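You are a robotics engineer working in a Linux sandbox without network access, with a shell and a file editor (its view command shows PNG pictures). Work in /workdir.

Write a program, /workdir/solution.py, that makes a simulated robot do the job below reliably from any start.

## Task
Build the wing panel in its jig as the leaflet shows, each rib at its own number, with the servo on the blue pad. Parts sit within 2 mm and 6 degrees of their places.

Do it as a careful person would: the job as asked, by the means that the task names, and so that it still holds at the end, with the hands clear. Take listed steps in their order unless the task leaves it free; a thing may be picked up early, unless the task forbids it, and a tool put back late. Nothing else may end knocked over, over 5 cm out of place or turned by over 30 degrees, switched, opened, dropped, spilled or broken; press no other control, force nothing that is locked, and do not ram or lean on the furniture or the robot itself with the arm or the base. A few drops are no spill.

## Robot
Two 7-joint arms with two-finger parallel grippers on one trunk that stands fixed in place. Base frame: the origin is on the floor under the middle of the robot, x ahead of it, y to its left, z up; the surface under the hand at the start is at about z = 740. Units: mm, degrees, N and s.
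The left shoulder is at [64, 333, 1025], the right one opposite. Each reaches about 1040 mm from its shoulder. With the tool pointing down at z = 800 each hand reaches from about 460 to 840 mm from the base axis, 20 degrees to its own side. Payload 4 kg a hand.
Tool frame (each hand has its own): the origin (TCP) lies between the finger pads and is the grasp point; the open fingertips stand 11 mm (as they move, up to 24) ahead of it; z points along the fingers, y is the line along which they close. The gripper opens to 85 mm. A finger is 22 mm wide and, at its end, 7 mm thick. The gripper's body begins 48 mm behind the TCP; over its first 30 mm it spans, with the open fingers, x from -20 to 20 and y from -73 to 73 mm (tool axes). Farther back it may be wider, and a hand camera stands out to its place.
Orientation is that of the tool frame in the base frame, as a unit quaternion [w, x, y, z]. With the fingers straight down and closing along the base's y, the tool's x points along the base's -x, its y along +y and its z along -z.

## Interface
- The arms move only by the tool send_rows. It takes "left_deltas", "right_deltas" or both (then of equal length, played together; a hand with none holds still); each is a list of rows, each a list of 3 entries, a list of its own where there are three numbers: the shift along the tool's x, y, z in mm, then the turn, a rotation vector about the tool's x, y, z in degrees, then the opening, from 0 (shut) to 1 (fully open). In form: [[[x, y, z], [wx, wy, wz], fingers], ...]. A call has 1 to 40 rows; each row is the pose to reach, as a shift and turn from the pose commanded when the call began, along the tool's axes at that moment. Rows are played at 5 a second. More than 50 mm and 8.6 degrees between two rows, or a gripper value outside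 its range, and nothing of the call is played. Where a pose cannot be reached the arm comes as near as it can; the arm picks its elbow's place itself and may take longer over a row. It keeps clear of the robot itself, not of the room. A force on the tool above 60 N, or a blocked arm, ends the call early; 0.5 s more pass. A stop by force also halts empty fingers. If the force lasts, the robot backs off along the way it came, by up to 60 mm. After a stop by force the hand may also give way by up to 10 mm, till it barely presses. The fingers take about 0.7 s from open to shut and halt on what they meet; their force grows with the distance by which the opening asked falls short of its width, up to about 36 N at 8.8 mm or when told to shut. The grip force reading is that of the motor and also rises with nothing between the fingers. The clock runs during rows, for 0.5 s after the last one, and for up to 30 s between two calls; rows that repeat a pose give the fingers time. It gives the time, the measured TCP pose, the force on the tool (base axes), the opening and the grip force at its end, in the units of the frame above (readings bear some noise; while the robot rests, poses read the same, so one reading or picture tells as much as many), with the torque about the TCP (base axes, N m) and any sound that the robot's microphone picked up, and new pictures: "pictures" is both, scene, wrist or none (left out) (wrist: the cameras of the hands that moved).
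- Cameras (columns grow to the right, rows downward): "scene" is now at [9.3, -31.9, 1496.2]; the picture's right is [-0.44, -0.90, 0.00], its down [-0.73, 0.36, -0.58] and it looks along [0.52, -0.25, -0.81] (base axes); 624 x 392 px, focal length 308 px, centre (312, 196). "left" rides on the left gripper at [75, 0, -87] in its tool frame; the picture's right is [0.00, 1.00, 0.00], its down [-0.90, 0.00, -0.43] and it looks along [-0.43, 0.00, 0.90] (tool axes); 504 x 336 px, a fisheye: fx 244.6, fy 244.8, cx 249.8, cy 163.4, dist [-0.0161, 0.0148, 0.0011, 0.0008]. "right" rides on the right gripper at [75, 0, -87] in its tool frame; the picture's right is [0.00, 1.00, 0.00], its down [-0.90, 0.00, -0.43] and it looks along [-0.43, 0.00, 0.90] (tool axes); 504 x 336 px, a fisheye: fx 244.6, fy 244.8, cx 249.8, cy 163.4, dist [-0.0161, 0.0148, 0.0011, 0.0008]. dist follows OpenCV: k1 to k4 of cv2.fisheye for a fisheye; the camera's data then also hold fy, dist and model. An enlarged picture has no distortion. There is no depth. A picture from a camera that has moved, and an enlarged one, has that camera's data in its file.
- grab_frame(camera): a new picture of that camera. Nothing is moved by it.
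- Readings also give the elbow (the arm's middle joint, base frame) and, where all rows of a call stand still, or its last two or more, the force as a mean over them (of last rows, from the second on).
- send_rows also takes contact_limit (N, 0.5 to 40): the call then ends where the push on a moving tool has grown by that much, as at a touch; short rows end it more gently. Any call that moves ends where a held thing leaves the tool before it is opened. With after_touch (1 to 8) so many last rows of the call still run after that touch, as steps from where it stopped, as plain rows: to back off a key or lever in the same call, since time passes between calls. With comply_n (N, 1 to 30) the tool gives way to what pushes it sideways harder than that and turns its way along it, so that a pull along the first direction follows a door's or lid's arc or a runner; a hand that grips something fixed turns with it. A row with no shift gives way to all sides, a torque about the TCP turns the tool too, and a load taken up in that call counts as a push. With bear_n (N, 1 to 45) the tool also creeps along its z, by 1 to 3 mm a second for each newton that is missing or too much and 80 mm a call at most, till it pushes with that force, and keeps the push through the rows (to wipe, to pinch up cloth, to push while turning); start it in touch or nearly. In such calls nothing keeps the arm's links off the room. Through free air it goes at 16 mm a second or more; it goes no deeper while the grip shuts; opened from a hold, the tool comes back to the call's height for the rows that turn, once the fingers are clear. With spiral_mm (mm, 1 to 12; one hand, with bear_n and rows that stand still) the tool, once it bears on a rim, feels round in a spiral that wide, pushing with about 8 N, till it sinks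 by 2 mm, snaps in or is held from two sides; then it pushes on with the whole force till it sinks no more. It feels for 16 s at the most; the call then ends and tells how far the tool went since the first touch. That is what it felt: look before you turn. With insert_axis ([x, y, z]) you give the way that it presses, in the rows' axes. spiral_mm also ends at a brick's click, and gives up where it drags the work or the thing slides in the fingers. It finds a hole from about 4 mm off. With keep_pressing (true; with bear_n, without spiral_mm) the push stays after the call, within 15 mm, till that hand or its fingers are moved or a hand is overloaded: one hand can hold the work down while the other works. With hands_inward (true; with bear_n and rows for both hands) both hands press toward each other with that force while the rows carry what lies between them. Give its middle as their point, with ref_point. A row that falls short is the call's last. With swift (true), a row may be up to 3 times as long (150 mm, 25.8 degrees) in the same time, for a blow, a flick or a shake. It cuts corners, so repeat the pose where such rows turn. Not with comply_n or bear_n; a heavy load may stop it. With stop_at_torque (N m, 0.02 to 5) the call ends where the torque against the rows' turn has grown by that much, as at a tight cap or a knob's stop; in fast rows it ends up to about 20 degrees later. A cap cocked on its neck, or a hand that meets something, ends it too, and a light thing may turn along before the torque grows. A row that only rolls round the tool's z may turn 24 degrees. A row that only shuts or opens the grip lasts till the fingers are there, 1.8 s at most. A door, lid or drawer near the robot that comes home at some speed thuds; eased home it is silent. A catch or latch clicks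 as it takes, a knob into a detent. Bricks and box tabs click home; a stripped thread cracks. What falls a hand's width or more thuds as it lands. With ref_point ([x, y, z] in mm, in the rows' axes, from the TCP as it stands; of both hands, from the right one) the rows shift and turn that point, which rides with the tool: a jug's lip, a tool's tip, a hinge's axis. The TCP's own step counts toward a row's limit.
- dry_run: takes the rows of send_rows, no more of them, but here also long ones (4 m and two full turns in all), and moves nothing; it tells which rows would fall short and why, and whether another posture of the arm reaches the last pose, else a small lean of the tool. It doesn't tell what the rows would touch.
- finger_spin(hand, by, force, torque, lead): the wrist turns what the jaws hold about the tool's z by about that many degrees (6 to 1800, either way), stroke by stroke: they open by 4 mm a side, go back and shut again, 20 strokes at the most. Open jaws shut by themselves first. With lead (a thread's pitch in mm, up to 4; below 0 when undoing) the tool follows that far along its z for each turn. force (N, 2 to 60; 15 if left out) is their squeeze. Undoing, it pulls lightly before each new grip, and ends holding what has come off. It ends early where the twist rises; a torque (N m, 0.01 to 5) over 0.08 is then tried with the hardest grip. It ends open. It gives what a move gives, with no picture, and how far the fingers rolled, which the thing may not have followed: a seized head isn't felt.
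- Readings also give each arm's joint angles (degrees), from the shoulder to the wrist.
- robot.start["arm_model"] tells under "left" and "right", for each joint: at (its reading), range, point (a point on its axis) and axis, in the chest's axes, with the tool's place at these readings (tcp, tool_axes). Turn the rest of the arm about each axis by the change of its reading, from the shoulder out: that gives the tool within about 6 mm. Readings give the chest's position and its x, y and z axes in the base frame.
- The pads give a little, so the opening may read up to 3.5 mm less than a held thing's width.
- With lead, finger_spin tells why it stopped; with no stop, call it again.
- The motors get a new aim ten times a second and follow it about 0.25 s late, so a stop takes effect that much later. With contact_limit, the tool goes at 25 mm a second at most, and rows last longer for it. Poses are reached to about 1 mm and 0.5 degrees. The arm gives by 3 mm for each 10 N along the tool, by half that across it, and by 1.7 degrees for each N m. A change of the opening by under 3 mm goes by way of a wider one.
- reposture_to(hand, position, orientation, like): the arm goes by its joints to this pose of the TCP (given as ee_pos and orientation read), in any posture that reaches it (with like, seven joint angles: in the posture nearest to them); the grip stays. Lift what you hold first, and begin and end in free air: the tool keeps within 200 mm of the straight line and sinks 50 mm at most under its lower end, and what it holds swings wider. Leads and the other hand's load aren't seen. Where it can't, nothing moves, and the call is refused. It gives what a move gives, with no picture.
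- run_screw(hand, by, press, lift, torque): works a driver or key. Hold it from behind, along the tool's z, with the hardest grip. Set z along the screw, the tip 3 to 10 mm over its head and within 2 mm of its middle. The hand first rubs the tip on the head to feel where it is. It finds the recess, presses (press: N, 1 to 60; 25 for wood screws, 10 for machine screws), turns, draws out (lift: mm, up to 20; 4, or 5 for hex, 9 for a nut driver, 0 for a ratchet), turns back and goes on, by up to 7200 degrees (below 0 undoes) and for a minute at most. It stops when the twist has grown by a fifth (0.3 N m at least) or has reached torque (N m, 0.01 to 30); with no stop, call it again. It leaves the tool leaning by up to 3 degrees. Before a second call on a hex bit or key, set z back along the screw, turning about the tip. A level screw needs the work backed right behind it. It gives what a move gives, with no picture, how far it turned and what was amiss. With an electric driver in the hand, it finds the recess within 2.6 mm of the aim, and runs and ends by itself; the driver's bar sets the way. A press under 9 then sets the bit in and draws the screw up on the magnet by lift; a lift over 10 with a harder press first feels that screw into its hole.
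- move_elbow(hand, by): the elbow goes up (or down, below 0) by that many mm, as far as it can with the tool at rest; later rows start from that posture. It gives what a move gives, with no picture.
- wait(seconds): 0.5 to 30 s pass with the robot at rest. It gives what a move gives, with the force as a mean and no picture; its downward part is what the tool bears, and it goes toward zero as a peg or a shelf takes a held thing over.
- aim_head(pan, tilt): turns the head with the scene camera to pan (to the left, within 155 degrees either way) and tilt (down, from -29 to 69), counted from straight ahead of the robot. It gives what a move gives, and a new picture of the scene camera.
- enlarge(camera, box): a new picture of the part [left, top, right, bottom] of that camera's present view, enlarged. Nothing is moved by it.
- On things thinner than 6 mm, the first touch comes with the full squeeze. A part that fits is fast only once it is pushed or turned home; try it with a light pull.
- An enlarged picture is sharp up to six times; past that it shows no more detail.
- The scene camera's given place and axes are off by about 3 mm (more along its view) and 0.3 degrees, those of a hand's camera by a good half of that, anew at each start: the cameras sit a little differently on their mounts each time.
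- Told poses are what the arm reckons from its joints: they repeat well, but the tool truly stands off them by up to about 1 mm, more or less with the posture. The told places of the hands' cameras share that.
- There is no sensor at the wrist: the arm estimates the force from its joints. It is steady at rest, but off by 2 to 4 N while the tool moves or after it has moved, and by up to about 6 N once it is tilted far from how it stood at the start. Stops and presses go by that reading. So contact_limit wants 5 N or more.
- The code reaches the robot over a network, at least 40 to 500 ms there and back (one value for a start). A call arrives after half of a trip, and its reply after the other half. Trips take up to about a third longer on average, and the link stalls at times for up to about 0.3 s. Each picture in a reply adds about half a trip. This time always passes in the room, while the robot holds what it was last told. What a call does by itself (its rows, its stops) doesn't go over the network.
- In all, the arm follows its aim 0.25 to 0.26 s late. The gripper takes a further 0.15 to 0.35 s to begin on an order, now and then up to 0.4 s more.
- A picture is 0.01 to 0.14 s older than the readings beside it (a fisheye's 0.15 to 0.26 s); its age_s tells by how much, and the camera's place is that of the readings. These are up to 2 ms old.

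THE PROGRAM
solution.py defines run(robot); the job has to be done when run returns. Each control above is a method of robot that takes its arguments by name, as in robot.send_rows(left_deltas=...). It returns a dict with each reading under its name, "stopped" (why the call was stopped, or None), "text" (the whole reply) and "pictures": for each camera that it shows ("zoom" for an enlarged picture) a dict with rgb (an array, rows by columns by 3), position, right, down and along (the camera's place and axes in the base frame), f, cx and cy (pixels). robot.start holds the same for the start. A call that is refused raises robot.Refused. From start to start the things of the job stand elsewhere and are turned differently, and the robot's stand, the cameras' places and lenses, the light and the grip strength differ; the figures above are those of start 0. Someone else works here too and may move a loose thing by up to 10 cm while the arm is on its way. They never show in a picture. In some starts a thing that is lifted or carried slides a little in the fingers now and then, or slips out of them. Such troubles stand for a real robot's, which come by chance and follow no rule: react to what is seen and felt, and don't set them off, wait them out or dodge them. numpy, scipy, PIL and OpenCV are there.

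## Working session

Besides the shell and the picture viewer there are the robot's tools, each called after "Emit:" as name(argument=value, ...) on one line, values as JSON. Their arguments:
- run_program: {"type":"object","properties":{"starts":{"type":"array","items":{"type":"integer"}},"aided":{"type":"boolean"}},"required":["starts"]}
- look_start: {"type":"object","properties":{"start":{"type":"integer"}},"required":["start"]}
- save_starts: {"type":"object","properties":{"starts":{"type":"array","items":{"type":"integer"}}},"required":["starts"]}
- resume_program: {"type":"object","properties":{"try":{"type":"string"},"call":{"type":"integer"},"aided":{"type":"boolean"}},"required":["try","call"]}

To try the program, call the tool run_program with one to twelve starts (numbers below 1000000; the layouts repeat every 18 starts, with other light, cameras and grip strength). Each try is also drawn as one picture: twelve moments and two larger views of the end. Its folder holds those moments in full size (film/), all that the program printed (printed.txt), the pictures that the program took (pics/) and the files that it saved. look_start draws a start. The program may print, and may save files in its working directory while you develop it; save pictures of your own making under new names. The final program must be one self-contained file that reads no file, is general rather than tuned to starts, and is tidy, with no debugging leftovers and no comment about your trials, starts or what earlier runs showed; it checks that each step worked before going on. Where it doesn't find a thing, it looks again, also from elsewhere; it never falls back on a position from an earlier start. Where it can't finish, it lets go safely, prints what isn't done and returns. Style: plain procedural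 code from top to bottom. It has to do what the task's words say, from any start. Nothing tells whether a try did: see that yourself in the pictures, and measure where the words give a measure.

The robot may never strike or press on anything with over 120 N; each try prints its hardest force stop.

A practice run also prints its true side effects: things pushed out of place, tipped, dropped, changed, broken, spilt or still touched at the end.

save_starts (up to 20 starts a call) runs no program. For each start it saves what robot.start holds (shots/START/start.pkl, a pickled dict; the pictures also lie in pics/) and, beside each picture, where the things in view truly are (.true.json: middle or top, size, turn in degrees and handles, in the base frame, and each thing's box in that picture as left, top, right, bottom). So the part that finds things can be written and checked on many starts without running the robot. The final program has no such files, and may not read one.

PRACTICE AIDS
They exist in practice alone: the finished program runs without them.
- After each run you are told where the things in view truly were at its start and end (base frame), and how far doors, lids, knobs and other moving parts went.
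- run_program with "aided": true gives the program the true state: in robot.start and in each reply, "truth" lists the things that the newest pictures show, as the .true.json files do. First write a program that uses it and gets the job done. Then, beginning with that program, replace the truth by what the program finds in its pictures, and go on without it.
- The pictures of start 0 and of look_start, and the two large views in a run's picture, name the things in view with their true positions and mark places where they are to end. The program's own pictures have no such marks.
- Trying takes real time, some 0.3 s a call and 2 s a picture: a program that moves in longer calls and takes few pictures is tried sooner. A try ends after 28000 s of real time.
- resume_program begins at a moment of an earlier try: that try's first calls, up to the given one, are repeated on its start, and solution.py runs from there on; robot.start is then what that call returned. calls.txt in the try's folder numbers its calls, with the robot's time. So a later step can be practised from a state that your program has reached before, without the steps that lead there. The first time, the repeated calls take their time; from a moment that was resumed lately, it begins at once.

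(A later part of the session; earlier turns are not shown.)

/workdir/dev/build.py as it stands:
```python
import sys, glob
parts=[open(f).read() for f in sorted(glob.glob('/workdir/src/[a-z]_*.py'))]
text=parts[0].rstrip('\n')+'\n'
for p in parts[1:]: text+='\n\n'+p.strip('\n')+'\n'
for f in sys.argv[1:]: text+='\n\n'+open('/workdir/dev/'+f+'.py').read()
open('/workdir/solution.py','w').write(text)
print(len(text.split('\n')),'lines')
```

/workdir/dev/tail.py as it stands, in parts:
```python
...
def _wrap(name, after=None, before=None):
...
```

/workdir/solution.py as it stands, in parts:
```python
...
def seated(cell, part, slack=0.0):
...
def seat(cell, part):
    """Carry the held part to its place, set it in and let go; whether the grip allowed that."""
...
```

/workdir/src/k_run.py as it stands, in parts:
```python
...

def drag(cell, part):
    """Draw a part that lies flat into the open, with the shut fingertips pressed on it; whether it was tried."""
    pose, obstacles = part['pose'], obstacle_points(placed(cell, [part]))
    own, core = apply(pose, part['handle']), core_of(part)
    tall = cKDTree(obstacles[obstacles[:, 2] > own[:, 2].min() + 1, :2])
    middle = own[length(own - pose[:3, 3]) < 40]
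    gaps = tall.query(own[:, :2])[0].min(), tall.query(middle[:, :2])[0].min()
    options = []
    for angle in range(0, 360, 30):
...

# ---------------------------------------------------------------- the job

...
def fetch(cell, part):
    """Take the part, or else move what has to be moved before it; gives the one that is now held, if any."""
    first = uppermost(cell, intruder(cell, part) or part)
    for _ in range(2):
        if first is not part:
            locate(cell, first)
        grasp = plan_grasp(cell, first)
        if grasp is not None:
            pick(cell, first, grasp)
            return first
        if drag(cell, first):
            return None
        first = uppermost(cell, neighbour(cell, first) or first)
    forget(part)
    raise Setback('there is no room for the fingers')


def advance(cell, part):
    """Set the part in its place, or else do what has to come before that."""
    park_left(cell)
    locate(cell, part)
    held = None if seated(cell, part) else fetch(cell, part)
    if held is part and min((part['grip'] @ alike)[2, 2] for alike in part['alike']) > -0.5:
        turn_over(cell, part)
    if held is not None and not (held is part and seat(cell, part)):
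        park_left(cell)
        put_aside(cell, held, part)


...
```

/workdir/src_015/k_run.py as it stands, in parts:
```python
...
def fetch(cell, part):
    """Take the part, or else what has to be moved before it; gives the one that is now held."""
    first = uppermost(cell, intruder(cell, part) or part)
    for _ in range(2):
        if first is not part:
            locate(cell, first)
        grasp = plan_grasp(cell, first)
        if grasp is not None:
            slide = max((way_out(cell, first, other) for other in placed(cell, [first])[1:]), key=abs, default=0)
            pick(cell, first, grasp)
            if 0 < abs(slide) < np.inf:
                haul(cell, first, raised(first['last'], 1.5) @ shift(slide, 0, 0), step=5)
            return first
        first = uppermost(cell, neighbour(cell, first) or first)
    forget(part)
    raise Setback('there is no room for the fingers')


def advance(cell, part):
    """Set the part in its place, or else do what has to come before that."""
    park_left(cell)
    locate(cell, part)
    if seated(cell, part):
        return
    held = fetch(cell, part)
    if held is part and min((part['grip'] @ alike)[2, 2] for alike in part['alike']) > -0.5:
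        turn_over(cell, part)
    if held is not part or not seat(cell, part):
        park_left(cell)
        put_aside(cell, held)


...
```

```bash
cd /workdir && grep -E "DRAG" runs/0*/log.txt | head -20; grep -c "no room" runs/01[5-9]*/log.txt | grep -v ":0"; cat dev/slip.py; cat dev/tail.py | head -120
```

```text
runs/016_start47/log.txt:2056.3 DRAG servo False [32.9 19.5 17.6] y89.2 p0.3 r9
runs/016_start47/log.txt:2234.6 DRAG servo False [26.5 19.5 22.2] y89.4 p2.1 r6
runs/019_start0/log.txt: 253.3 DRAG rib 1 True [ 46.9 224.1 -16.5] y1.0 p-0.0 r90
runs/019_start3/log.txt: 293.1 DRAG rib 1 False [ 39.3 234.2 -14.9] y1.1 p0.1 r-90
runs/015_start25/log.txt:1
runs/015_start26/log.txt:2
runs/015_start35/log.txt:1
# ---- development: let parts slip on purpose
import os
_SL = dict(rng=None, left=None, n=0)
_RATE = dict(servo=0.8, rib=0.17, top=0.2, comb=0.15, edge=0.2)
_pick1 = pick
def pick(cell, part, grasp):
    _pick1(cell, part, grasp)
    if _SL['rng'] is None: _SL['rng'] = np.random.default_rng(int(os.getcwd().split('start')[-1].split('/')[0] or 0))
    rng = _SL['rng']; _SL['left'] = None
    if not part.get('injected') and cell['left']['opening'] > 0 and rng.random() < _RATE[part['kind']]:
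        part['injected'] = True; _SL['left'] = rng.uniform(60, 260)
_haul1 = haul
def haul(cell, part, pose, step=35.0):
    if _SL['left'] is not None:
        path = waypoints(cell, 'right', pose @ inverse(part['grip']), step, part['grip'][:3, 3])
        here = cell['right']['aim']
        for i, p in enumerate(path):
            _SL['left'] -= length((p @ part['grip'])[:3, 3] - (here @ part['grip'])[:3, 3]); here = p
            if _SL['left'] < 0:
                _SL['left'] = None
                follow(cell, 'right', path[:i + 1]); log('INJECT', part['name'], _J(cell, p @ part['grip']))
                set_fingers(cell, 'right', finger_gap(cell, 'right') + 7); set_fingers(cell, 'right', 0)
                check_hold(cell, part)
                break
    _haul1(cell, part, pose, step)
# ---- development logging
import pickle as _pk, time as _time
np.set_printoptions(precision=2, suppress=True, linewidth=200)
_S = dict(n=0, cell=None, f=None)
def log(*a):
    if _S['f'] is None: _S['f'] = open('log.txt', 'w')
    t = _S['cell']['reply']['time_s'] if _S['cell'] else 0
    _S['f'].write('%6.1f ' % t + ' '.join(str(x) for x in a) + '\n'); _S['f'].flush()
def _rel(cell, pose):
    j = cell['jig']['pose']
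    p = pose if j is None else inverse(j) @ pose
    return p
def _diff(A, B):
    D = inverse(B) @ A; return np.r_[A[:3, 3] - B[:3, 3], B[:3, :3] @ turn_of(D)]
_play = play
def play(cell, hand, path, **options):
    _S['cell'] = cell
    s = _play(cell, hand, path, **options); r = cell['reply']
    p = _rel(cell, path[-1]); sw, hd = swing_and_heading(p)
    extra = [l[:160] for l in r['text'].split('\n') if 'sound' in l or 'short by' in l or 'heard' in l]
    log('   .', hand[0], len(path), np.round(p[:3, 3], 1), 'h%.0f s%.0f' % (hd, length(sw)), 'res', np.round(_diff(tool_pose(cell, hand), path[-1]), 1), 'F', r[hand + '_force'], 'gap', r[hand + '_finger_gap'], (s or '')[11:70], *extra)
    return s
_hand_view = hand_view
def hand_view(cell, hand, picture):
    _S['cell'] = cell
    v = _hand_view(cell, hand, picture); _S['n'] += 1; v['id'] = _S['n']
    state = {k: x for k, x in cell['reply'].items() if k not in ('pictures', 'text', 'arm_model')}
    _pk.dump(dict(picture, state=state, hand=hand, fixed=v['pose'], jig=cell['jig']['pose'], poses={p['name']: p['pose'] for p in cell['parts']}), open('v%03d.pkl' % _S['n'], 'wb'))
    log('   view', _S['n'], hand, 'zoom' if v['dist'] is None else '')
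    return v
def _J(cell, pose):
    if pose is None: return None
    p = inverse(cell['jig']['pose']) @ pose; l = level_line(p)
    return '%s y%.1f p%.1f r%.0f' % (np.round(p[:3, 3], 1), bearing(p[:3, 0]), np.degrees(np.arcsin(p[2, 0])), turn_of(inverse(l) @ p)[0])
def _err(cell, part, pose):
    return np.round(_diff(pose, nearest_goal(cell, part, pose)), 2)
def _wrap(name, after=None, before=None):
    f = globals()[name]
    def g(*a, **k):
        if before: before(*a, **k)
        try: r = f(*a, **k)
        except Setback as e:
            if not getattr(e, 'logged', 0): log('SETBACK in', name, e); e.logged = 1
            raise
        if after: after(r, *a, **k)
        return r
    globals()[name] = g
_lastfit = {}; _lastmatch = {}
_wrap('fit', lambda r, *a, **k: _lastfit.update(r))
_wrap('match', lambda r, *a, **k: _lastmatch.update(r))
_wrap('anchor', lambda r, *a: log('   anchor %.2f %d' % (_lastfit['share'], _lastfit['count'])) if _lastfit['share'] < 0.6 else None)
_wrap('confirm', lambda r, cell, part, *a, **k: log('  confirm', part['name'], r, '%.2f/%.2f %d' % (_lastmatch['share'], _lastmatch['colour'], _lastmatch['count']), _J(cell, part['pose']), 'S' * int(seated(cell, part))))
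_wrap('identify', lambda r, cell, parts, pose, *a: log('  identify', _J(cell, pose), '->', r['part']['name'], '%.2f %.2f/%.2f' % (r['score'], r['share'], r['colour']), _J(cell, r.get('pose'))))
_wrap('search', lambda r, cell, part, *a: log('SEARCHED', part['name'], r, _J(cell, part['pose'])), lambda cell, part, *a: log('SEARCH', part['name'], _J(cell, part['last'])))
_wrap('plan_grasp', lambda r, cell, part, *a, **k: log('  grasp', part['name'], r and ('cost %.1f open %.1f w %.1f' % (r['cost'], r['opening'], r['width']), bool(r['grounded']), np.round(apply(inverse(r['grip']), [0, 0, 24]), 1), 'h%.0f s%.0f' % (swing_and_heading(r['tool'])[1], length(swing_and_heading(r['tool'])[0])))))
_wrap('measure_held', lambda r, cell, part, tool, grip, *a: log('  held', '%.2f %d' % (_lastfit['share'], _lastfit['count']), 'err', _err(cell, part, tool @ r), 'tip', np.round(apply(inverse(r), [0, 0, 24]), 1), 'chg %.1f' % apart(part, r, grip)))
_wrap('lower', lambda r, cell, part, *a: log(' LOWER', part['name'], r))
for _n in ('take', 'pick', 'haul', 'check_hold', 'fetch', 'locate'): _wrap(_n)
_wrap('put_aside', lambda r, cell, part, *a: log('PUTASIDE', part['name'], _J(cell, part['pose'])))
_wrap('turn_over', lambda r, cell, part: log('TURNED', part['name']), lambda cell, part: log('TURN', part['name']))
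_wrap('lay_down', None, lambda cell, hand: log('LAYDOWN', hand))
_wrap('inspect', lambda r, cell: log('INSPECTED unseated', [p['name'] for p in cell['parts'] if not seated(cell, p)][:3], 'lost', [p['name'] for p in cell['parts'] if p['pose'] is None]), lambda cell: log('INSPECT'))
_wrap('seat', lambda r, cell, part: log(' SEAT', part['name'], r, part['pose'] is not None and _err(cell, part, part['pose']), seated(cell, part)))
_wrap('advance', None, lambda cell, part: log('=====', part['name']))
_wrap('find_jig', lambda r, cell: log('FINDJIG', r, cell['jig']['pose'] is not None and cell['jig']['pose'][:3, 3]))
_wrap('calibrate', lambda r, cell: log('JIG', cell['jig']['pose'][:3, 3], turn_of(cell['jig']['pose']), 'mount', apply(cell['right']['mount'], CAMERA) - CAMERA))
_wrap('unwind', lambda r, cell: log('UNWOUND', cell['reply']['right_joint angles']), lambda cell: log('UNWIND', cell['reply']['right_joint angles']))
_wrap('drag', lambda r, cell, part: log('DRAG', part['name'], r, _J(cell, part['pose'])))
_wrap('lengthwise', lambda r, cell, part, pose, views: log('  ends %.2f' % (inverse(pose) @ r)[0, 3]) if r is not pose else None)
_wrap('inspect', lambda r, cell: log('  jig now', cell['jig']['pose'][:3, 3], turn_of(cell['jig']['pose'])))
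```

```bash
cd /workdir && cp -r src src_019 && python3 - <<'E'
import re
p='src/k_run.py'; s=open(p).read()
a=s.index('def drag(cell, part):'); b=s.index('# ---------------------------------------------------------------- the job')
s=s[:a]+s[b:]
s=s.replace("""        if drag(cell, first):
            return None
""","")
s=s.replace('''gives the one that is now held, if any."""''','''gives the one that is now held."""''')
s=s.replace("""    held = None if seated(cell, part) else fetch(cell, part)
    if held is part and min""","""    if seated(cell, part):
        return
    held = fetch(cell, part)
    if held is part and min""")
s=s.replace("    if held is not None and not (held is part and seat(cell, part)):","    if not (held is part and seat(cell, part)):")
open(p,'w').write(s)
p='dev/tail.py'; s=open(p).read()
s='\n'.join(l for l in s.split('\n') if not l.startswith("_wrap('drag'"))
open(p,'w').write(s)
E
python3 dev/build.py tail slip && python3 -c "import ast;ast.parse(open('solution.py').read())" && sed -n '/^def fetch/,/^def free_hands/p' src/k_run.py
```

```text
1855 lines
def fetch(cell, part):
    """Take the part, or else move what has to be moved before it; gives the one that is now held."""
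    first = uppermost(cell, intruder(cell, part) or part)
    for _ in range(2):
        if first is not part:
            locate(cell, first)
        grasp = plan_grasp(cell, first)
        if grasp is not None:
            pick(cell, first, grasp)
            return first
        first = uppermost(cell, neighbour(cell, first) or first)
    forget(part)
    raise Setback('there is no room for the fingers')


def advance(cell, part):
    """Set the part in its place, or else do what has to come before that."""
    park_left(cell)
    locate(cell, part)
    if seated(cell, part):
        return
    held = fetch(cell, part)
    if held is part and min((part['grip'] @ alike)[2, 2] for alike in part['alike']) > -0.5:
        turn_over(cell, part)
    if not (held is part and seat(cell, part)):
        park_left(cell)
        put_aside(cell, held, part)


def free_hands(cell):
```

Emit:
run_program(starts=[76,77,78,79,80,81,82,83,84,85])

```text
start 76: the program ran to its end; ended at 1806 s after 969 calls; force stops 0; side effects: none; picture: runs/020_start76/film.png
truly, at the start (base frame, mm): leading edge strip middle [490.0, -512.0, 765.0], turned -180.0 degrees; dark comb spar middle [490.0, -543.0, 767.0], turned -180.0 degrees; red comb spar middle [490.0, -572.0, 765.0], turned -180.0 degrees; trailing edge strip middle [490.0, -608.0, 763.0], turned -180.0 degrees; carbon spar middle [549.0, -733.0, 750.0], turned -16.0 degrees; spruce stringer middle [490.0, -673.0, 763.0], turned -180.0 degrees; spruce stringer middle [544.0, -748.0, 748.0], turned -20.0 degrees; wing rib middle [572.0, 25.0, 767.0], turned -90.0 degrees; wing rib middle [572.0, 105.0, 767.0], turned -90.0 degrees; wing rib middle [572.0, -15.0, 767.0], turned -90.0 degrees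; wing rib middle [572.0, 65.0, 767.0], turned -90.0 degrees; wing rib middle [388.0, 85.0, 767.0], turned -90.0 degrees; wing rib middle [388.0, 5.0, 767.0], turned -90.0 degrees; wing rib middle [388.0, 125.0, 767.0], turned -90.0 degrees; wing rib middle [388.0, -35.0, 767.0], turned -90.0 degrees; wing rib middle [388.0, 45.0, 767.0], turned -90.0 degrees
truly, at the end (base frame, mm): leading edge strip middle [424.0, -280.0, 781.0], turned -90.0 degrees; dark comb spar middle [470.0, -280.0, 783.0], turned -90.0 degrees; red comb spar middle [522.0, -280.0, 781.0], turned -90.0 degrees; trailing edge strip middle [585.0, -280.0, 779.0], turned -99.0 degrees; carbon spar middle [470.0, -280.0, 795.0], turned -90.0 degrees; spruce stringer middle [447.0, -280.0, 793.0], turned -90.0 degrees; spruce stringer middle [494.0, -281.0, 795.0], turned 90.0 degrees; wing rib middle [513.0, -128.0, 787.0], turned -90.0 degrees; wing rib middle [510.0, -166.0, 787.0], turned -90.0 degrees; wing rib middle [507.0, -204.0, 787.0], turned -90.0 degrees; wing rib middle [504.0, -242.0, 787.0], turned -90.0 degrees; wing rib middle [501.0, -280.0, 787.0], turned -90.0 degrees; wing rib middle [498.0, -318.0, 787.0], turned -90.0 degrees; wing rib middle [495.0, -356.0, 787.0], turned -90.0 degrees; wing rib middle [492.0, -394.0, 787.0], turned -90.0 degrees; wing rib middle [489.0, -432.0, 787.0], turned -90.0 degrees
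rib 1: it slipped out of the fingers
rib 7: it slipped out of the fingers
rib 7: it slipped out of the fingers
rib 7: it does not show in the fingers
rib 7: it has moved
servo: it slipped out of the fingers
The wing panel is built.

start 77: the program ran to its end; ended at 1473 s after 813 calls; force stops 0; side effects: none; picture: runs/020_start77/film.png
truly, at the start (base frame, mm): leading edge strip middle [590.0, -612.0, 765.0], turned -180.0 degrees; dark comb spar middle [590.0, -643.0, 767.0], turned -180.0 degrees; red comb spar middle [590.0, -672.0, 765.0], turned -180.0 degrees; trailing edge strip middle [590.0, -708.0, 763.0], turned -180.0 degrees; carbon spar middle [590.0, -744.0, 763.0], turned -180.0 degrees; spruce stringer middle [670.0, -885.0, 742.0], turned -7.0 degrees; spruce stringer middle [590.0, -802.0, 763.0], turned -180.0 degrees; wing rib middle [672.0, -75.0, 767.0], turned -90.0 degrees; wing rib middle [672.0, 5.0, 767.0], turned -90.0 degrees; wing rib middle [672.0, -115.0, 767.0], turned -90.0 degrees; wing rib middle [672.0, -35.0, 767.0], turned -90.0 degrees; wing rib middle [488.0, -15.0, 767.0], turned -90.0 degrees; wing rib middle [488.0, -95.0, 767.0], turned -90.0 degrees; wing rib middle [488.0, 25.0, 767.0], turned -90.0 degrees; wing rib middle [488.0, -135.0, 767.0], turned -90.0 degrees; wing rib middle [488.0, -55.0, 767.0], turned -90.0 degrees
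truly, at the end (base frame, mm): leading edge strip middle [524.0, -380.0, 781.0], turned -90.0 degrees; dark comb spar middle [570.0, -380.0, 783.0], turned -90.0 degrees; red comb spar middle [622.0, -380.0, 781.0], turned -90.0 degrees; trailing edge strip middle [685.0, -379.0, 779.0], turned -99.0 degrees; carbon spar middle [571.0, -380.0, 795.0], turned -90.0 degrees; spruce stringer middle [548.0, -379.0, 793.0], turned 90.0 degrees; spruce stringer middle [594.0, -380.0, 795.0], turned -90.0 degrees; wing rib middle [614.0, -228.0, 787.0], turned -90.0 degrees; wing rib middle [611.0, -266.0, 787.0], turned -91.0 degrees; wing rib middle [608.0, -304.0, 787.0], turned -90.0 degrees; wing rib middle [605.0, -342.0, 787.0], turned -90.0 degrees; wing rib middle [602.0, -380.0, 787.0], turned -90.0 degrees; wing rib middle [598.0, -418.0, 787.0], turned -90.0 degrees; wing rib middle [595.0, -456.0, 787.0], turned -90.0 degrees; wing rib middle [592.0, -494.0, 787.0], turned -90.0 degrees; wing rib middle [589.0, -532.0, 787.0], turned -90.0 degrees
rib 4: it slipped out of the fingers
rib 8: it slipped out of the fingers
front stringer: it slipped out of the fingers
rear stringer: it slipped out of the fingers
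The wing panel is built.

start 78: the program ran to its end; ended at 1272 s after 741 calls; force stops 0; side effects: none; picture: runs/020_start78/film.png
truly, at the start (base frame, mm): leading edge strip middle [640.0, -512.0, 765.0], turned -180.0 degrees; dark comb spar middle [640.0, -543.0, 767.0], turned -180.0 degrees; red comb spar middle [640.0, -572.0, 765.0], turned -180.0 degrees; trailing edge strip middle [640.0, -608.0, 763.0], turned -180.0 degrees; carbon spar middle [640.0, -644.0, 763.0], turned -180.0 degrees; spruce stringer middle [640.0, -673.0, 763.0], turned -180.0 degrees; spruce stringer middle [669.0, -780.0, 747.0], turned 157.0 degrees; wing rib middle [722.0, 25.0, 767.0], turned -90.0 degrees; wing rib middle [722.0, 105.0, 767.0], turned -90.0 degrees; wing rib middle [722.0, -15.0, 767.0], turned -90.0 degrees; wing rib middle [722.0, 65.0, 767.0], turned -90.0 degrees; wing rib middle [538.0, 85.0, 767.0], turned -90.0 degrees; wing rib middle [538.0, 5.0, 767.0], turned -90.0 degrees; wing rib middle [538.0, 125.0, 767.0], turned -90.0 degrees; wing rib middle [538.0, -35.0, 767.0], turned -90.0 degrees; wing rib middle [538.0, 45.0, 767.0], turned -90.0 degrees
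truly, at the end (base frame, mm): leading edge strip middle [574.0, -280.0, 781.0], turned -90.0 degrees; dark comb spar middle [621.0, -279.0, 783.0], turned -90.0 degrees; red comb spar middle [673.0, -279.0, 781.0], turned -90.0 degrees; trailing edge strip middle [734.0, -280.0, 779.0], turned -99.0 degrees; carbon spar middle [621.0, -279.0, 795.0], turned -90.0 degrees; spruce stringer middle [598.0, -279.0, 793.0], turned -90.0 degrees; spruce stringer middle [644.0, -279.0, 795.0], turned -90.0 degrees; wing rib middle [664.0, -127.0, 787.0], turned -90.0 degrees; wing rib middle [661.0, -165.0, 787.0], turned -90.0 degrees; wing rib middle [658.0, -203.0, 787.0], turned -90.0 degrees; wing rib middle [655.0, -241.0, 787.0], turned -90.0 degrees; wing rib middle [652.0, -279.0, 787.0], turned -90.0 degrees; wing rib middle [648.0, -317.0, 787.0], turned -90.0 degrees; wing rib middle [645.0, -355.0, 787.0], turned -90.0 degrees; wing rib middle [642.0, -393.0, 787.0], turned -90.0 degrees; wing rib middle [639.0, -431.0, 787.0], turned -90.0 degrees
servo: it slipped out of the fingers
rear stringer: it slipped out of the fingers
The wing panel is built.

start 79: the program ran to its end; ended at 1135 s after 649 calls; force stops 0; side effects: none; picture: runs/020_start79/film.png
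truly, at the start (base frame, mm): leading edge strip middle [590.0, -562.0, 765.0], turned -180.0 degrees; dark comb spar middle [590.0, -593.0, 767.0], turned 180.0 degrees; red comb spar middle [590.0, -622.0, 765.0], turned 180.0 degrees; trailing edge strip middle [630.0, -830.0, 742.0], turned -12.0 degrees; carbon spar middle [590.0, -694.0, 763.0], turned 180.0 degrees; spruce stringer middle [590.0, -723.0, 763.0], turned 180.0 degrees; spruce stringer middle [590.0, -752.0, 763.0], turned 180.0 degrees; wing rib middle [672.0, -25.0, 767.0], turned -90.0 degrees; wing rib middle [672.0, 55.0, 767.0], turned -90.0 degrees; wing rib middle [672.0, -65.0, 767.0], turned -90.0 degrees; wing rib middle [672.0, 15.0, 767.0], turned -90.0 degrees; wing rib middle [488.0, 35.0, 767.0], turned -90.0 degrees; wing rib middle [488.0, -45.0, 767.0], turned -90.0 degrees; wing rib middle [488.0, 75.0, 767.0], turned -90.0 degrees; wing rib middle [488.0, -85.0, 767.0], turned -90.0 degrees; wing rib middle [488.0, -5.0, 767.0], turned -90.0 degrees
truly, at the end (base frame, mm): leading edge strip middle [552.0, -657.0, 765.0], turned 180.0 degrees; dark comb spar middle [570.0, -330.0, 783.0], turned -90.0 degrees; red comb spar middle [622.0, -330.0, 781.0], turned -90.0 degrees; trailing edge strip middle [630.0, -830.0, 742.0], turned -12.0 degrees; carbon spar middle [590.0, -694.0, 763.0], turned -180.0 degrees; spruce stringer middle [590.0, -723.0, 763.0], turned -180.0 degrees; spruce stringer middle [590.0, -752.0, 763.0], turned -180.0 degrees; wing rib middle [672.0, -25.0, 767.0], turned -90.0 degrees; wing rib middle [672.0, 55.0, 767.0], turned -90.0 degrees; wing rib middle [672.0, -65.0, 767.0], turned -90.0 degrees; wing rib middle [672.0, 15.0, 767.0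], turned -90.0 degrees; wing rib middle [488.0, 35.0, 767.0], turned -90.0 degrees; wing rib middle [488.0, -45.0, 767.0], turned -90.0 degrees; wing rib middle [488.0, 75.0, 767.0], turned -90.0 degrees; wing rib middle [488.0, -85.0, 767.0], turned -90.0 degrees; wing rib middle [488.0, -5.0, 767.0], turned -90.0 degrees
red comb: it slipped out of the fingers
leading edge: it slipped out of the fingers
leading edge: it does not show in the fingers
Not done, out of place: leading edge, trailing edge, rib 1, rib 2, rib 3, rib 4, rib 5, rib 6, rib 7, rib 8, rib 9, servo, carbon spar, front stringer, rear stringer

start 80: the program ran to its end; ended at 3044 s after 1410 calls; force stops 0; side effects: none; picture: runs/020_start80/film.png
truly, at the start (base frame, mm): leading edge strip middle [640.0, -562.0, 765.0], turned -180.0 degrees; dark comb spar middle [640.0, -593.0, 767.0], turned 180.0 degrees; red comb spar middle [640.0, -622.0, 765.0], turned 180.0 degrees; trailing edge strip middle [640.0, -658.0, 763.0], turned -180.0 degrees; carbon spar middle [734.0, -755.0, 751.0], turned 159.0 degrees; spruce stringer middle [684.0, -774.0, 750.0], turned 167.0 degrees; spruce stringer middle [663.0, -778.0, 750.0], turned -13.0 degrees; wing rib middle [722.0, -25.0, 767.0], turned -90.0 degrees; wing rib middle [722.0, 55.0, 767.0], turned -90.0 degrees; wing rib middle [722.0, -65.0, 767.0], turned -90.0 degrees; wing rib middle [722.0, 15.0, 767.0], turned -90.0 degrees; wing rib middle [538.0, 35.0, 767.0], turned -90.0 degrees; wing rib middle [538.0, -45.0, 767.0], turned -90.0 degrees; wing rib middle [538.0, 75.0, 767.0], turned -90.0 degrees; wing rib middle [538.0, -85.0, 767.0], turned -90.0 degrees; wing rib middle [538.0, -5.0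, 767.0], turned -90.0 degrees
truly, at the end (base frame, mm): leading edge strip middle [574.0, -330.0, 781.0], turned -90.0 degrees; dark comb spar middle [620.0, -330.0, 783.0], turned -90.0 degrees; red comb spar middle [672.0, -330.0, 781.0], turned 90.0 degrees; trailing edge strip middle [735.0, -330.0, 779.0], turned -99.0 degrees; carbon spar middle [620.0, -329.0, 795.0], turned -90.0 degrees; spruce stringer middle [686.0, -771.0, 751.0], turned 168.0 degrees; spruce stringer middle [667.0, -771.0, 751.0], turned -12.0 degrees; wing rib middle [663.0, -178.0, 787.0], turned -90.0 degrees; wing rib middle [660.0, -216.0, 787.0], turned -90.0 degrees; wing rib middle [657.0, -254.0, 787.0], turned -90.0 degrees; wing rib middle [654.0, -292.0, 787.0], turned -90.0 degrees; wing rib middle [651.0, -330.0, 787.0], turned -90.0 degrees; wing rib middle [648.0, -368.0, 787.0], turned -90.0 degrees; wing rib middle [645.0, -406.0, 787.0], turned -90.0 degrees; wing rib middle [642.0, -444.0, 787.0], turned -90.0 degrees; wing rib middle [640.0, -482.0, 787.0], turned -90.0 degrees
red comb: it slipped out of the fingers
rib 5: it slipped out of the fingers
servo: it slipped out of the fingers
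front stringer: the fingers missed it
front stringer: the fingers missed it
front stringer: the fingers missed it
front stringer: the fingers missed it
front stringer: the fingers missed it
front stringer: the fingers missed it
front stringer: the fingers missed it
front stringer: the fingers missed it
front stringer: the fingers missed it
front stringer: it has moved
Not done, out of place: front stringer, rear stringer

start 81: the program ran to its end; ended at 1481 s after 819 calls; force stops 0; side effects: none; picture: runs/020_start81/film.png
truly, at the start (base frame, mm): leading edge strip middle [540.0, -512.0, 765.0], turned -180.0 degrees; dark comb spar middle [540.0, -543.0, 767.0], turned 180.0 degrees; red comb spar middle [540.0, -572.0, 765.0], turned 180.0 degrees; trailing edge strip middle [540.0, -608.0, 763.0], turned -180.0 degrees; carbon spar middle [540.0, -644.0, 763.0], turned 180.0 degrees; spruce stringer middle [506.0, -707.0, 751.0], turned -12.0 degrees; spruce stringer middle [537.0, -810.0, 742.0], turned 162.0 degrees; wing rib middle [622.0, 25.0, 767.0], turned -90.0 degrees; wing rib middle [622.0, 105.0, 767.0], turned -90.0 degrees; wing rib middle [622.0, -15.0, 767.0], turned -90.0 degrees; wing rib middle [622.0, 65.0, 767.0], turned -90.0 degrees; wing rib middle [438.0, 85.0, 767.0], turned -90.0 degrees; wing rib middle [438.0, 5.0, 767.0], turned -90.0 degrees; wing rib middle [438.0, 125.0, 767.0], turned -90.0 degrees; wing rib middle [438.0, -35.0, 767.0], turned -90.0 degrees; wing rib middle [438.0, 45.0, 767.0], turned -90.0 degrees
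truly, at the end (base frame, mm): leading edge strip middle [474.0, -280.0, 781.0], turned -90.0 degrees; dark comb spar middle [520.0, -280.0, 783.0], turned -90.0 degrees; red comb spar middle [572.0, -280.0, 781.0], turned -90.0 degrees; trailing edge strip middle [635.0, -280.0, 779.0], turned -99.0 degrees; carbon spar middle [520.0, -280.0, 795.0], turned -90.0 degrees; spruce stringer middle [544.0, -280.0, 795.0], turned 90.0 degrees; spruce stringer middle [497.0, -279.0, 793.0], turned -90.0 degrees; wing rib middle [563.0, -127.0, 787.0], turned -90.0 degrees; wing rib middle [560.0, -165.0, 787.0], turned -90.0 degrees; wing rib middle [557.0, -203.0, 787.0], turned -90.0 degrees; wing rib middle [554.0, -241.0, 787.0], turned -90.0 degrees; wing rib middle [551.0, -279.0, 787.0], turned -90.0 degrees; wing rib middle [548.0, -317.0, 787.0], turned -90.0 degrees; wing rib middle [545.0, -356.0, 787.0], turned -90.0 degrees; wing rib middle [542.0, -394.0, 787.0], turned -90.0 degrees; wing rib middle [539.0, -432.0, 787.0], turned -90.0 degrees
rib 4: it slipped out of the fingers
rib 5: it slipped out of the fingers
servo: it slipped out of the fingers
rear stringer: it slipped out of the fingers
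The wing panel is built.

start 82: the program ran to its end; ended at 1919 s after 856 calls; force stops 0; side effects: none; picture: runs/020_start82/film.png
truly, at the start (base frame, mm): leading edge strip middle [540.0, -512.0, 765.0], turned 180.0 degrees; dark comb spar middle [540.0, -543.0, 767.0], turned 180.0 degrees; red comb spar middle [540.0, -572.0, 765.0], turned 180.0 degrees; trailing edge strip middle [540.0, -608.0, 763.0], turned 180.0 degrees; carbon spar middle [540.0, -644.0, 763.0], turned 180.0 degrees; spruce stringer middle [540.0, -673.0, 763.0], turned 180.0 degrees; spruce stringer middle [578.0, -724.0, 750.0], turned 164.0 degrees; wing rib middle [622.0, 25.0, 767.0], turned -90.0 degrees; wing rib middle [622.0, 105.0, 767.0], turned -90.0 degrees; wing rib middle [622.0, -15.0, 767.0], turned -90.0 degrees; wing rib middle [622.0, 65.0, 767.0], turned -90.0 degrees; wing rib middle [438.0, 85.0, 767.0], turned -90.0 degrees; wing rib middle [438.0, 5.0, 767.0], turned -90.0 degrees; wing rib middle [438.0, 125.0, 767.0], turned -90.0 degrees; wing rib middle [438.0, -35.0, 767.0], turned -90.0 degrees; wing rib middle [438.0, 45.0, 767.0], turned -90.0 degrees
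truly, at the end (base frame, mm): leading edge strip middle [474.0, -280.0, 781.0], turned -90.0 degrees; dark comb spar middle [520.0, -280.0, 783.0], turned -90.0 degrees; red comb spar middle [572.0, -280.0, 781.0], turned -90.0 degrees; trailing edge strip middle [634.0, -280.0, 779.0], turned -99.0 degrees; carbon spar middle [540.0, -644.0, 763.0], turned 180.0 degrees; spruce stringer middle [540.0, -673.0, 763.0], turned 180.0 degrees; spruce stringer middle [578.0, -725.0, 750.0], turned 165.0 degrees; wing rib middle [563.0, -128.0, 787.0], turned -90.0 degrees; wing rib middle [560.0, -166.0, 787.0], turned -90.0 degrees; wing rib middle [557.0, -204.0, 787.0], turned -90.0 degrees; wing rib middle [554.0, -242.0, 787.0], turned -90.0 degrees; wing rib middle [551.0, -280.0, 787.0], turned -90.0 degrees; wing rib middle [548.0, -318.0, 787.0], turned -90.0 degrees; wing rib middle [545.0, -356.0, 787.0], turned -90.0 degrees; wing rib middle [542.0, -394.0, 787.0], turned -90.0 degrees; wing rib middle [539.0, -432.0, 787.0], turned -90.0 degrees
rib 6: it slipped out of the fingers
rib 9: it slipped out of the fingers
servo: it slipped out of the fingers
Not done, out of place: servo, carbon spar, front stringer, rear stringer

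start 83: the program ran to its end; ended at 2298 s after 918 calls; force stops 0; side effects: none; picture: runs/020_start83/film.png
truly, at the start (base frame, mm): leading edge strip middle [440.0, -512.0, 765.0], turned -180.0 degrees; dark comb spar middle [440.0, -543.0, 767.0], turned 180.0 degrees; red comb spar middle [440.0, -572.0, 765.0], turned 180.0 degrees; trailing edge strip middle [440.0, -608.0, 763.0], turned -180.0 degrees; carbon spar middle [440.0, -644.0, 763.0], turned 180.0 degrees; spruce stringer middle [442.0, -813.0, 742.0], turned 24.0 degrees; spruce stringer middle [482.0, -823.0, 742.0], turned -155.0 degrees; wing rib middle [522.0, 25.0, 767.0], turned -90.0 degrees; wing rib middle [522.0, 105.0, 767.0], turned -90.0 degrees; wing rib middle [522.0, -15.0, 767.0], turned -90.0 degrees; wing rib middle [522.0, 65.0, 767.0], turned -90.0 degrees; wing rib middle [338.0, 85.0, 767.0], turned -90.0 degrees; wing rib middle [338.0, 5.0, 767.0], turned -90.0 degrees; wing rib middle [338.0, 125.0, 767.0], turned -90.0 degrees; wing rib middle [338.0, -35.0, 767.0], turned -90.0 degrees; wing rib middle [338.0, 45.0, 767.0], turned -90.0 degrees
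truly, at the end (base frame, mm): leading edge strip middle [373.0, -280.0, 781.0], turned -90.0 degrees; dark comb spar middle [420.0, -280.0, 783.0], turned -90.0 degrees; red comb spar middle [472.0, -280.0, 781.0], turned 90.0 degrees; trailing edge strip middle [534.0, -280.0, 779.0], turned -99.0 degrees; carbon spar middle [440.0, -644.0, 763.0], turned -180.0 degrees; spruce stringer middle [442.0, -813.0, 742.0], turned 24.0 degrees; spruce stringer middle [482.0, -823.0, 742.0], turned -155.0 degrees; wing rib middle [463.0, -128.0, 787.0], turned -90.0 degrees; wing rib middle [460.0, -166.0, 787.0], turned -91.0 degrees; wing rib middle [457.0, -204.0, 787.0], turned -90.0 degrees; wing rib middle [454.0, -242.0, 787.0], turned -90.0 degrees; wing rib middle [451.0, -280.0, 787.0], turned -90.0 degrees; wing rib middle [448.0, -317.0, 787.0], turned -90.0 degrees; wing rib middle [445.0, -356.0, 787.0], turned -91.0 degrees; wing rib middle [442.0, -394.0, 787.0], turned -90.0 degrees; wing rib middle [439.0, -432.0, 787.0], turned -90.0 degrees
red comb: it slipped out of the fingers
servo: it slipped out of the fingers
Not done, out of place: servo, carbon spar, front stringer, rear stringer

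start 84: the program ran to its end; ended at 1399 s after 779 calls; force stops 0; side effects: none; picture: runs/020_start84/film.png
truly, at the start (base frame, mm): leading edge strip middle [440.0, -562.0, 765.0], turned -180.0 degrees; dark comb spar middle [440.0, -593.0, 767.0], turned -180.0 degrees; red comb spar middle [441.0, -847.0, 744.0], turned 169.0 degrees; trailing edge strip middle [440.0, -658.0, 763.0], turned -180.0 degrees; carbon spar middle [440.0, -694.0, 763.0], turned -180.0 degrees; spruce stringer middle [440.0, -723.0, 763.0], turned -180.0 degrees; spruce stringer middle [440.0, -752.0, 763.0], turned -180.0 degrees; wing rib middle [522.0, -25.0, 767.0], turned -90.0 degrees; wing rib middle [522.0, 55.0, 767.0], turned -90.0 degrees; wing rib middle [522.0, -65.0, 767.0], turned -90.0 degrees; wing rib middle [522.0, 15.0, 767.0], turned -90.0 degrees; wing rib middle [338.0, 35.0, 767.0], turned -90.0 degrees; wing rib middle [338.0, -45.0, 767.0], turned -90.0 degrees; wing rib middle [338.0, 75.0, 767.0], turned -90.0 degrees; wing rib middle [338.0, -85.0, 767.0], turned -90.0 degrees; wing rib middle [338.0, -5.0, 767.0], turned -90.0 degrees
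truly, at the end (base frame, mm): leading edge strip middle [374.0, -330.0, 781.0], turned -90.0 degrees; dark comb spar middle [420.0, -330.0, 783.0], turned -90.0 degrees; red comb spar middle [472.0, -330.0, 781.0], turned -90.0 degrees; trailing edge strip middle [535.0, -330.0, 779.0], turned -99.0 degrees; carbon spar middle [420.0, -330.0, 795.0], turned -90.0 degrees; spruce stringer middle [397.0, -329.0, 793.0], turned -90.0 degrees; spruce stringer middle [444.0, -330.0, 795.0], turned -90.0 degrees; wing rib middle [464.0, -178.0, 787.0], turned -90.0 degrees; wing rib middle [460.0, -216.0, 787.0], turned -90.0 degrees; wing rib middle [457.0, -254.0, 787.0], turned -90.0 degrees; wing rib middle [454.0, -292.0, 787.0], turned -90.0 degrees; wing rib middle [451.0, -330.0, 787.0], turned -90.0 degrees; wing rib middle [448.0, -368.0, 787.0], turned -90.0 degrees; wing rib middle [445.0, -406.0, 787.0], turned -90.0 degrees; wing rib middle [442.0, -444.0, 787.0], turned -90.0 degrees; wing rib middle [439.0, -482.0, 787.0], turned -90.0 degrees
servo: it slipped out of the fingers
rear stringer: it slipped out of the fingers
The wing panel is built.

start 85: the program ran to its end; ended at 1588 s after 814 calls; force stops 0; side effects: none; picture: runs/020_start85/film.png
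truly, at the start (base frame, mm): leading edge strip middle [540.0, -612.0, 765.0], turned -180.0 degrees; dark comb spar middle [540.0, -643.0, 767.0], turned -180.0 degrees; red comb spar middle [540.0, -672.0, 765.0], turned -180.0 degrees; trailing edge strip middle [540.0, -708.0, 763.0], turned -180.0 degrees; carbon spar middle [540.0, -744.0, 763.0], turned -180.0 degrees; spruce stringer middle [540.0, -773.0, 763.0], turned -180.0 degrees; spruce stringer middle [574.0, -880.0, 742.0], turned 4.0 degrees; wing rib middle [622.0, -75.0, 767.0], turned -90.0 degrees; wing rib middle [622.0, 5.0, 767.0], turned -90.0 degrees; wing rib middle [622.0, -115.0, 767.0], turned -90.0 degrees; wing rib middle [622.0, -35.0, 767.0], turned -90.0 degrees; wing rib middle [438.0, -15.0, 767.0], turned -90.0 degrees; wing rib middle [438.0, -95.0, 767.0], turned -90.0 degrees; wing rib middle [438.0, 25.0, 767.0], turned -90.0 degrees; wing rib middle [438.0, -135.0, 767.0], turned -90.0 degrees; wing rib middle [438.0, -55.0, 767.0], turned -90.0 degrees
truly, at the end (base frame, mm): leading edge strip middle [474.0, -379.0, 781.0], turned -90.0 degrees; dark comb spar middle [520.0, -379.0, 783.0], turned -90.0 degrees; red comb spar middle [572.0, -379.0, 781.0], turned -90.0 degrees; trailing edge strip middle [634.0, -379.0, 779.0], turned -99.0 degrees; carbon spar middle [520.0, -380.0, 795.0], turned -90.0 degrees; spruce stringer middle [497.0, -380.0, 793.0], turned -90.0 degrees; spruce stringer middle [544.0, -380.0, 795.0], turned 90.0 degrees; wing rib middle [563.0, -227.0, 787.0], turned -90.0 degrees; wing rib middle [560.0, -265.0, 787.0], turned -90.0 degrees; wing rib middle [557.0, -303.0, 787.0], turned -90.0 degrees; wing rib middle [554.0, -341.0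, 787.0], turned -90.0 degrees; wing rib middle [551.0, -379.0, 787.0], turned -90.0 degrees; wing rib middle [548.0, -417.0, 787.0], turned -90.0 degrees; wing rib middle [545.0, -455.0, 787.0], turned -90.0 degrees; wing rib middle [542.0, -493.0, 787.0], turned -90.0 degrees; wing rib middle [539.0, -531.0, 787.0], turned -90.0 degrees
dark comb: it slipped out of the fingers
rib 6: it slipped out of the fingers
rib 7: it slipped out of the fingers
servo: it slipped out of the fingers
The wing panel is built.
```

```bash
cd /workdir; python3 dev/build.py; grep -n -E "=====|SEARCH|SETBACK|INJECT|PUTASIDE" runs/020_start80/log.txt | cut -c1-140 | sed -e 's/  */ /g' | head -90
```

```text
1757 lines
49: 62.0 SEARCH servo [-130. 100. -4.] y-0.0 p-0.0 r0
70: 108.7 SEARCHED servo True [-121.3 148.7 -12. ] y159.0 p-0.0 r0
71: 108.7 SEARCH carbon spar [ 20. -364. -3.5] y-0.0 p-0.0 r0
103: 179.8 SEARCHED carbon spar True [ 113.6 -424.9 -15.5] y158.7 p0.0 r0
104: 179.8 SEARCH front stringer [ 20. -393. -4.] y-0.0 p-0.0 r0
150: 244.7 SEARCHED front stringer True [ 63.4 -444.5 -16.7] y-12.9 p-2.7 r-0
151: 244.7 ===== dark comb
198: 301.3 ===== red comb
218: 335.9 INJECT red comb [ 24.9 -243.5 39.6] y15.2 p-0.0 r-0
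221: 339.6 SETBACK in check_hold it slipped out of the fingers
237: 359.6 SEARCH red comb [ 25.1 -244. 40.3] y14.9 p-0.1 r-0
259: 404.8 SEARCHED red comb True [ 30.2 -263.4 -16.5] y6.5 p0.0 r90
260: 404.8 ===== red comb
341: 537.0 ===== leading edge
400: 597.2 ===== trailing edge
447: 652.6 ===== rib 1
487: 699.6 ===== rib 2
529: 750.9 ===== rib 3
567: 799.2 ===== rib 4
607: 848.6 ===== rib 5
626: 881.7 INJECT rib 5 [-20.2 166. 53.4] y-0.1 p0.0 r-0
629: 885.6 SETBACK in check_hold it slipped out of the fingers
650: 905.4 SEARCH rib 5 [-19.7 166.2 53.8] y-0.2 p0.2 r-0
678: 953.3 SEARCHED rib 5 True [-28.4 215.2 -16.5] y4.8 p0.0 r-90
679: 953.3 ===== rib 5
750:1074.5 ===== rib 6
788:1125.4 ===== rib 7
831:1179.9 ===== rib 8
869:1230.5 ===== rib 9
908:1282.3 ===== servo
928:1317.4 INJECT servo [-113.5 19. 48.9] y180.0 p0.0 r0
931:1321.1 SETBACK in check_hold it slipped out of the fingers
957:1340.7 SEARCH servo [-113.8 18.9 48.3] y179.7 p0.0 r0
982:1386.9 SEARCHED servo True [-114.2 18.6 -12. ] y2.5 p-0.0 r0
983:1386.9 ===== servo
1025:1468.9 ===== carbon spar
1079:1535.5 ===== front stringer
1103:1578.4 SETBACK in take the fingers missed it
1132:1600.6 SEARCH front stringer [ 63. -446. -17.] y-12.6 p-2.6 r0
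1157:1631.1 SEARCHED front stringer True [ 43.9 -444. -14.3] y167.4 p2.6 r20
1158:1631.1 ===== front stringer
1181:1677.0 SETBACK in take the fingers missed it
1210:1699.3 SEARCH front stringer [ 43.8 -444.6 -16.7] y167.3 p2.7 r0
1250:1761.4 SEARCHED front stringer True [ 43.1 -445.6 -16.8] y167.8 p2.7 r-0
1251:1761.4 ===== front stringer
1274:1805.1 SETBACK in take the fingers missed it
1303:1828.2 SEARCH front stringer [ 42.9 -446.8 -16.8] y167.8 p2.6 r1
1370:1940.7 SEARCHED front stringer True [ 57.5 -449.6 -11.7] y166.3 p3.1 r170
1371:1940.7 SEARCH rear stringer [ 45.6 -450.7 -24.6] y167.8 p2.6 r0
1397:1984.1 SEARCHED rear stringer True [ 44.8 -449.6 -15.2] y-13.3 p-2.6 r79
1398:1984.1 ===== front stringer
1422:2027.0 SETBACK in take the fingers missed it
1451:2048.9 SEARCH front stringer [ 57.6 -448.7 -17.3] y166.7 p2.5 r-180
1478:2077.9 SEARCHED front stringer True [ 60.2 -447.8 -17.2] y166.6 p2.6 r-0
1479:2077.9 ===== front stringer
1502:2114.0 SETBACK in take the fingers missed it
1531:2135.1 SEARCH front stringer [ 60.2 -448.1 -17.3] y166.6 p2.5 r-0
1556:2164.5 SEARCHED front stringer True [ 63. -444.3 -16.5] y166.0 p2.8 r-0
1557:2164.5 ===== front stringer
1591:2219.8 SETBACK in take the fingers missed it
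1620:2240.9 SEARCH rear stringer [ 45.8 -445.5 -16.8] y-13.6 p-2.7 r90
1647:2277.9 SEARCHED rear stringer True [ 44.4 -445.4 -16.8] y166.7 p2.7 r0
1648:2277.9 ===== front stringer
1670:2319.7 SETBACK in take the fingers missed it
1699:2340.7 SEARCH front stringer [ 62.7 -446.3 -17. ] y166.6 p2.6 r-0
1737:2391.3 SEARCHED front stringer True [ 65.3 -443.8 -14.3] y166.5 p2.5 r8
1738:2391.3 ===== front stringer
1761:2437.0 SETBACK in take the fingers missed it
1790:2457.8 SEARCH front stringer [ 65.1 -444.3 -16.7] y166.6 p2.7 r0
1841:2534.5 SEARCHED front stringer True [ 46.5 -437.6 -16. ] y-12.3 p-0.0 r-0
1842:2534.5 SEARCH rear stringer [ 45. -443.3 -16.3] y166.7 p2.9 r0
1869:2573.0 SEARCHED rear stringer True [ 65.8 -439.2 -13.8] y167.5 p-0.0 r11
1870:2573.0 ===== front stringer
1893:2611.7 SETBACK in take the fingers missed it
1922:2632.3 SEARCH front stringer [ 46.1 -439.3 -16. ] y-12.4 p0.0 r-0
1986:2734.6 SEARCHED front stringer True [ 46.3 -440.3 -14.7] y-12.3 p-3.1 r16
1987:2734.6 SEARCH rear stringer [ 65.8 -439.2 -13.8] y167.5 p-0.0 r11
2051:2835.8 SEARCHED rear stringer True [ 41.1 -435.2 -5.2] y167.7 p3.0 r-8
2052:2835.8 ===== front stringer
2070:2864.6 SETBACK in pick it has moved
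2099:2886.1 SEARCH front stringer [ 46.1 -441.3 -15.5] y-12.3 p-3.0 r14
2163:2993.2 SEARCHED front stringer True [ 64.6 -442.5 -16.3] y-12.3 p-2.9 r90
2164:2993.2 SEARCH rear stringer [ 41.1 -435.2 -5.2] y167.7 p3.0 r-8
2191:3033.4 SEARCHED rear stringer True [ 45.8 -440.4 -13.1] y167.9 p2.8 r28
```

View /workdir/runs/020_start80/film.png

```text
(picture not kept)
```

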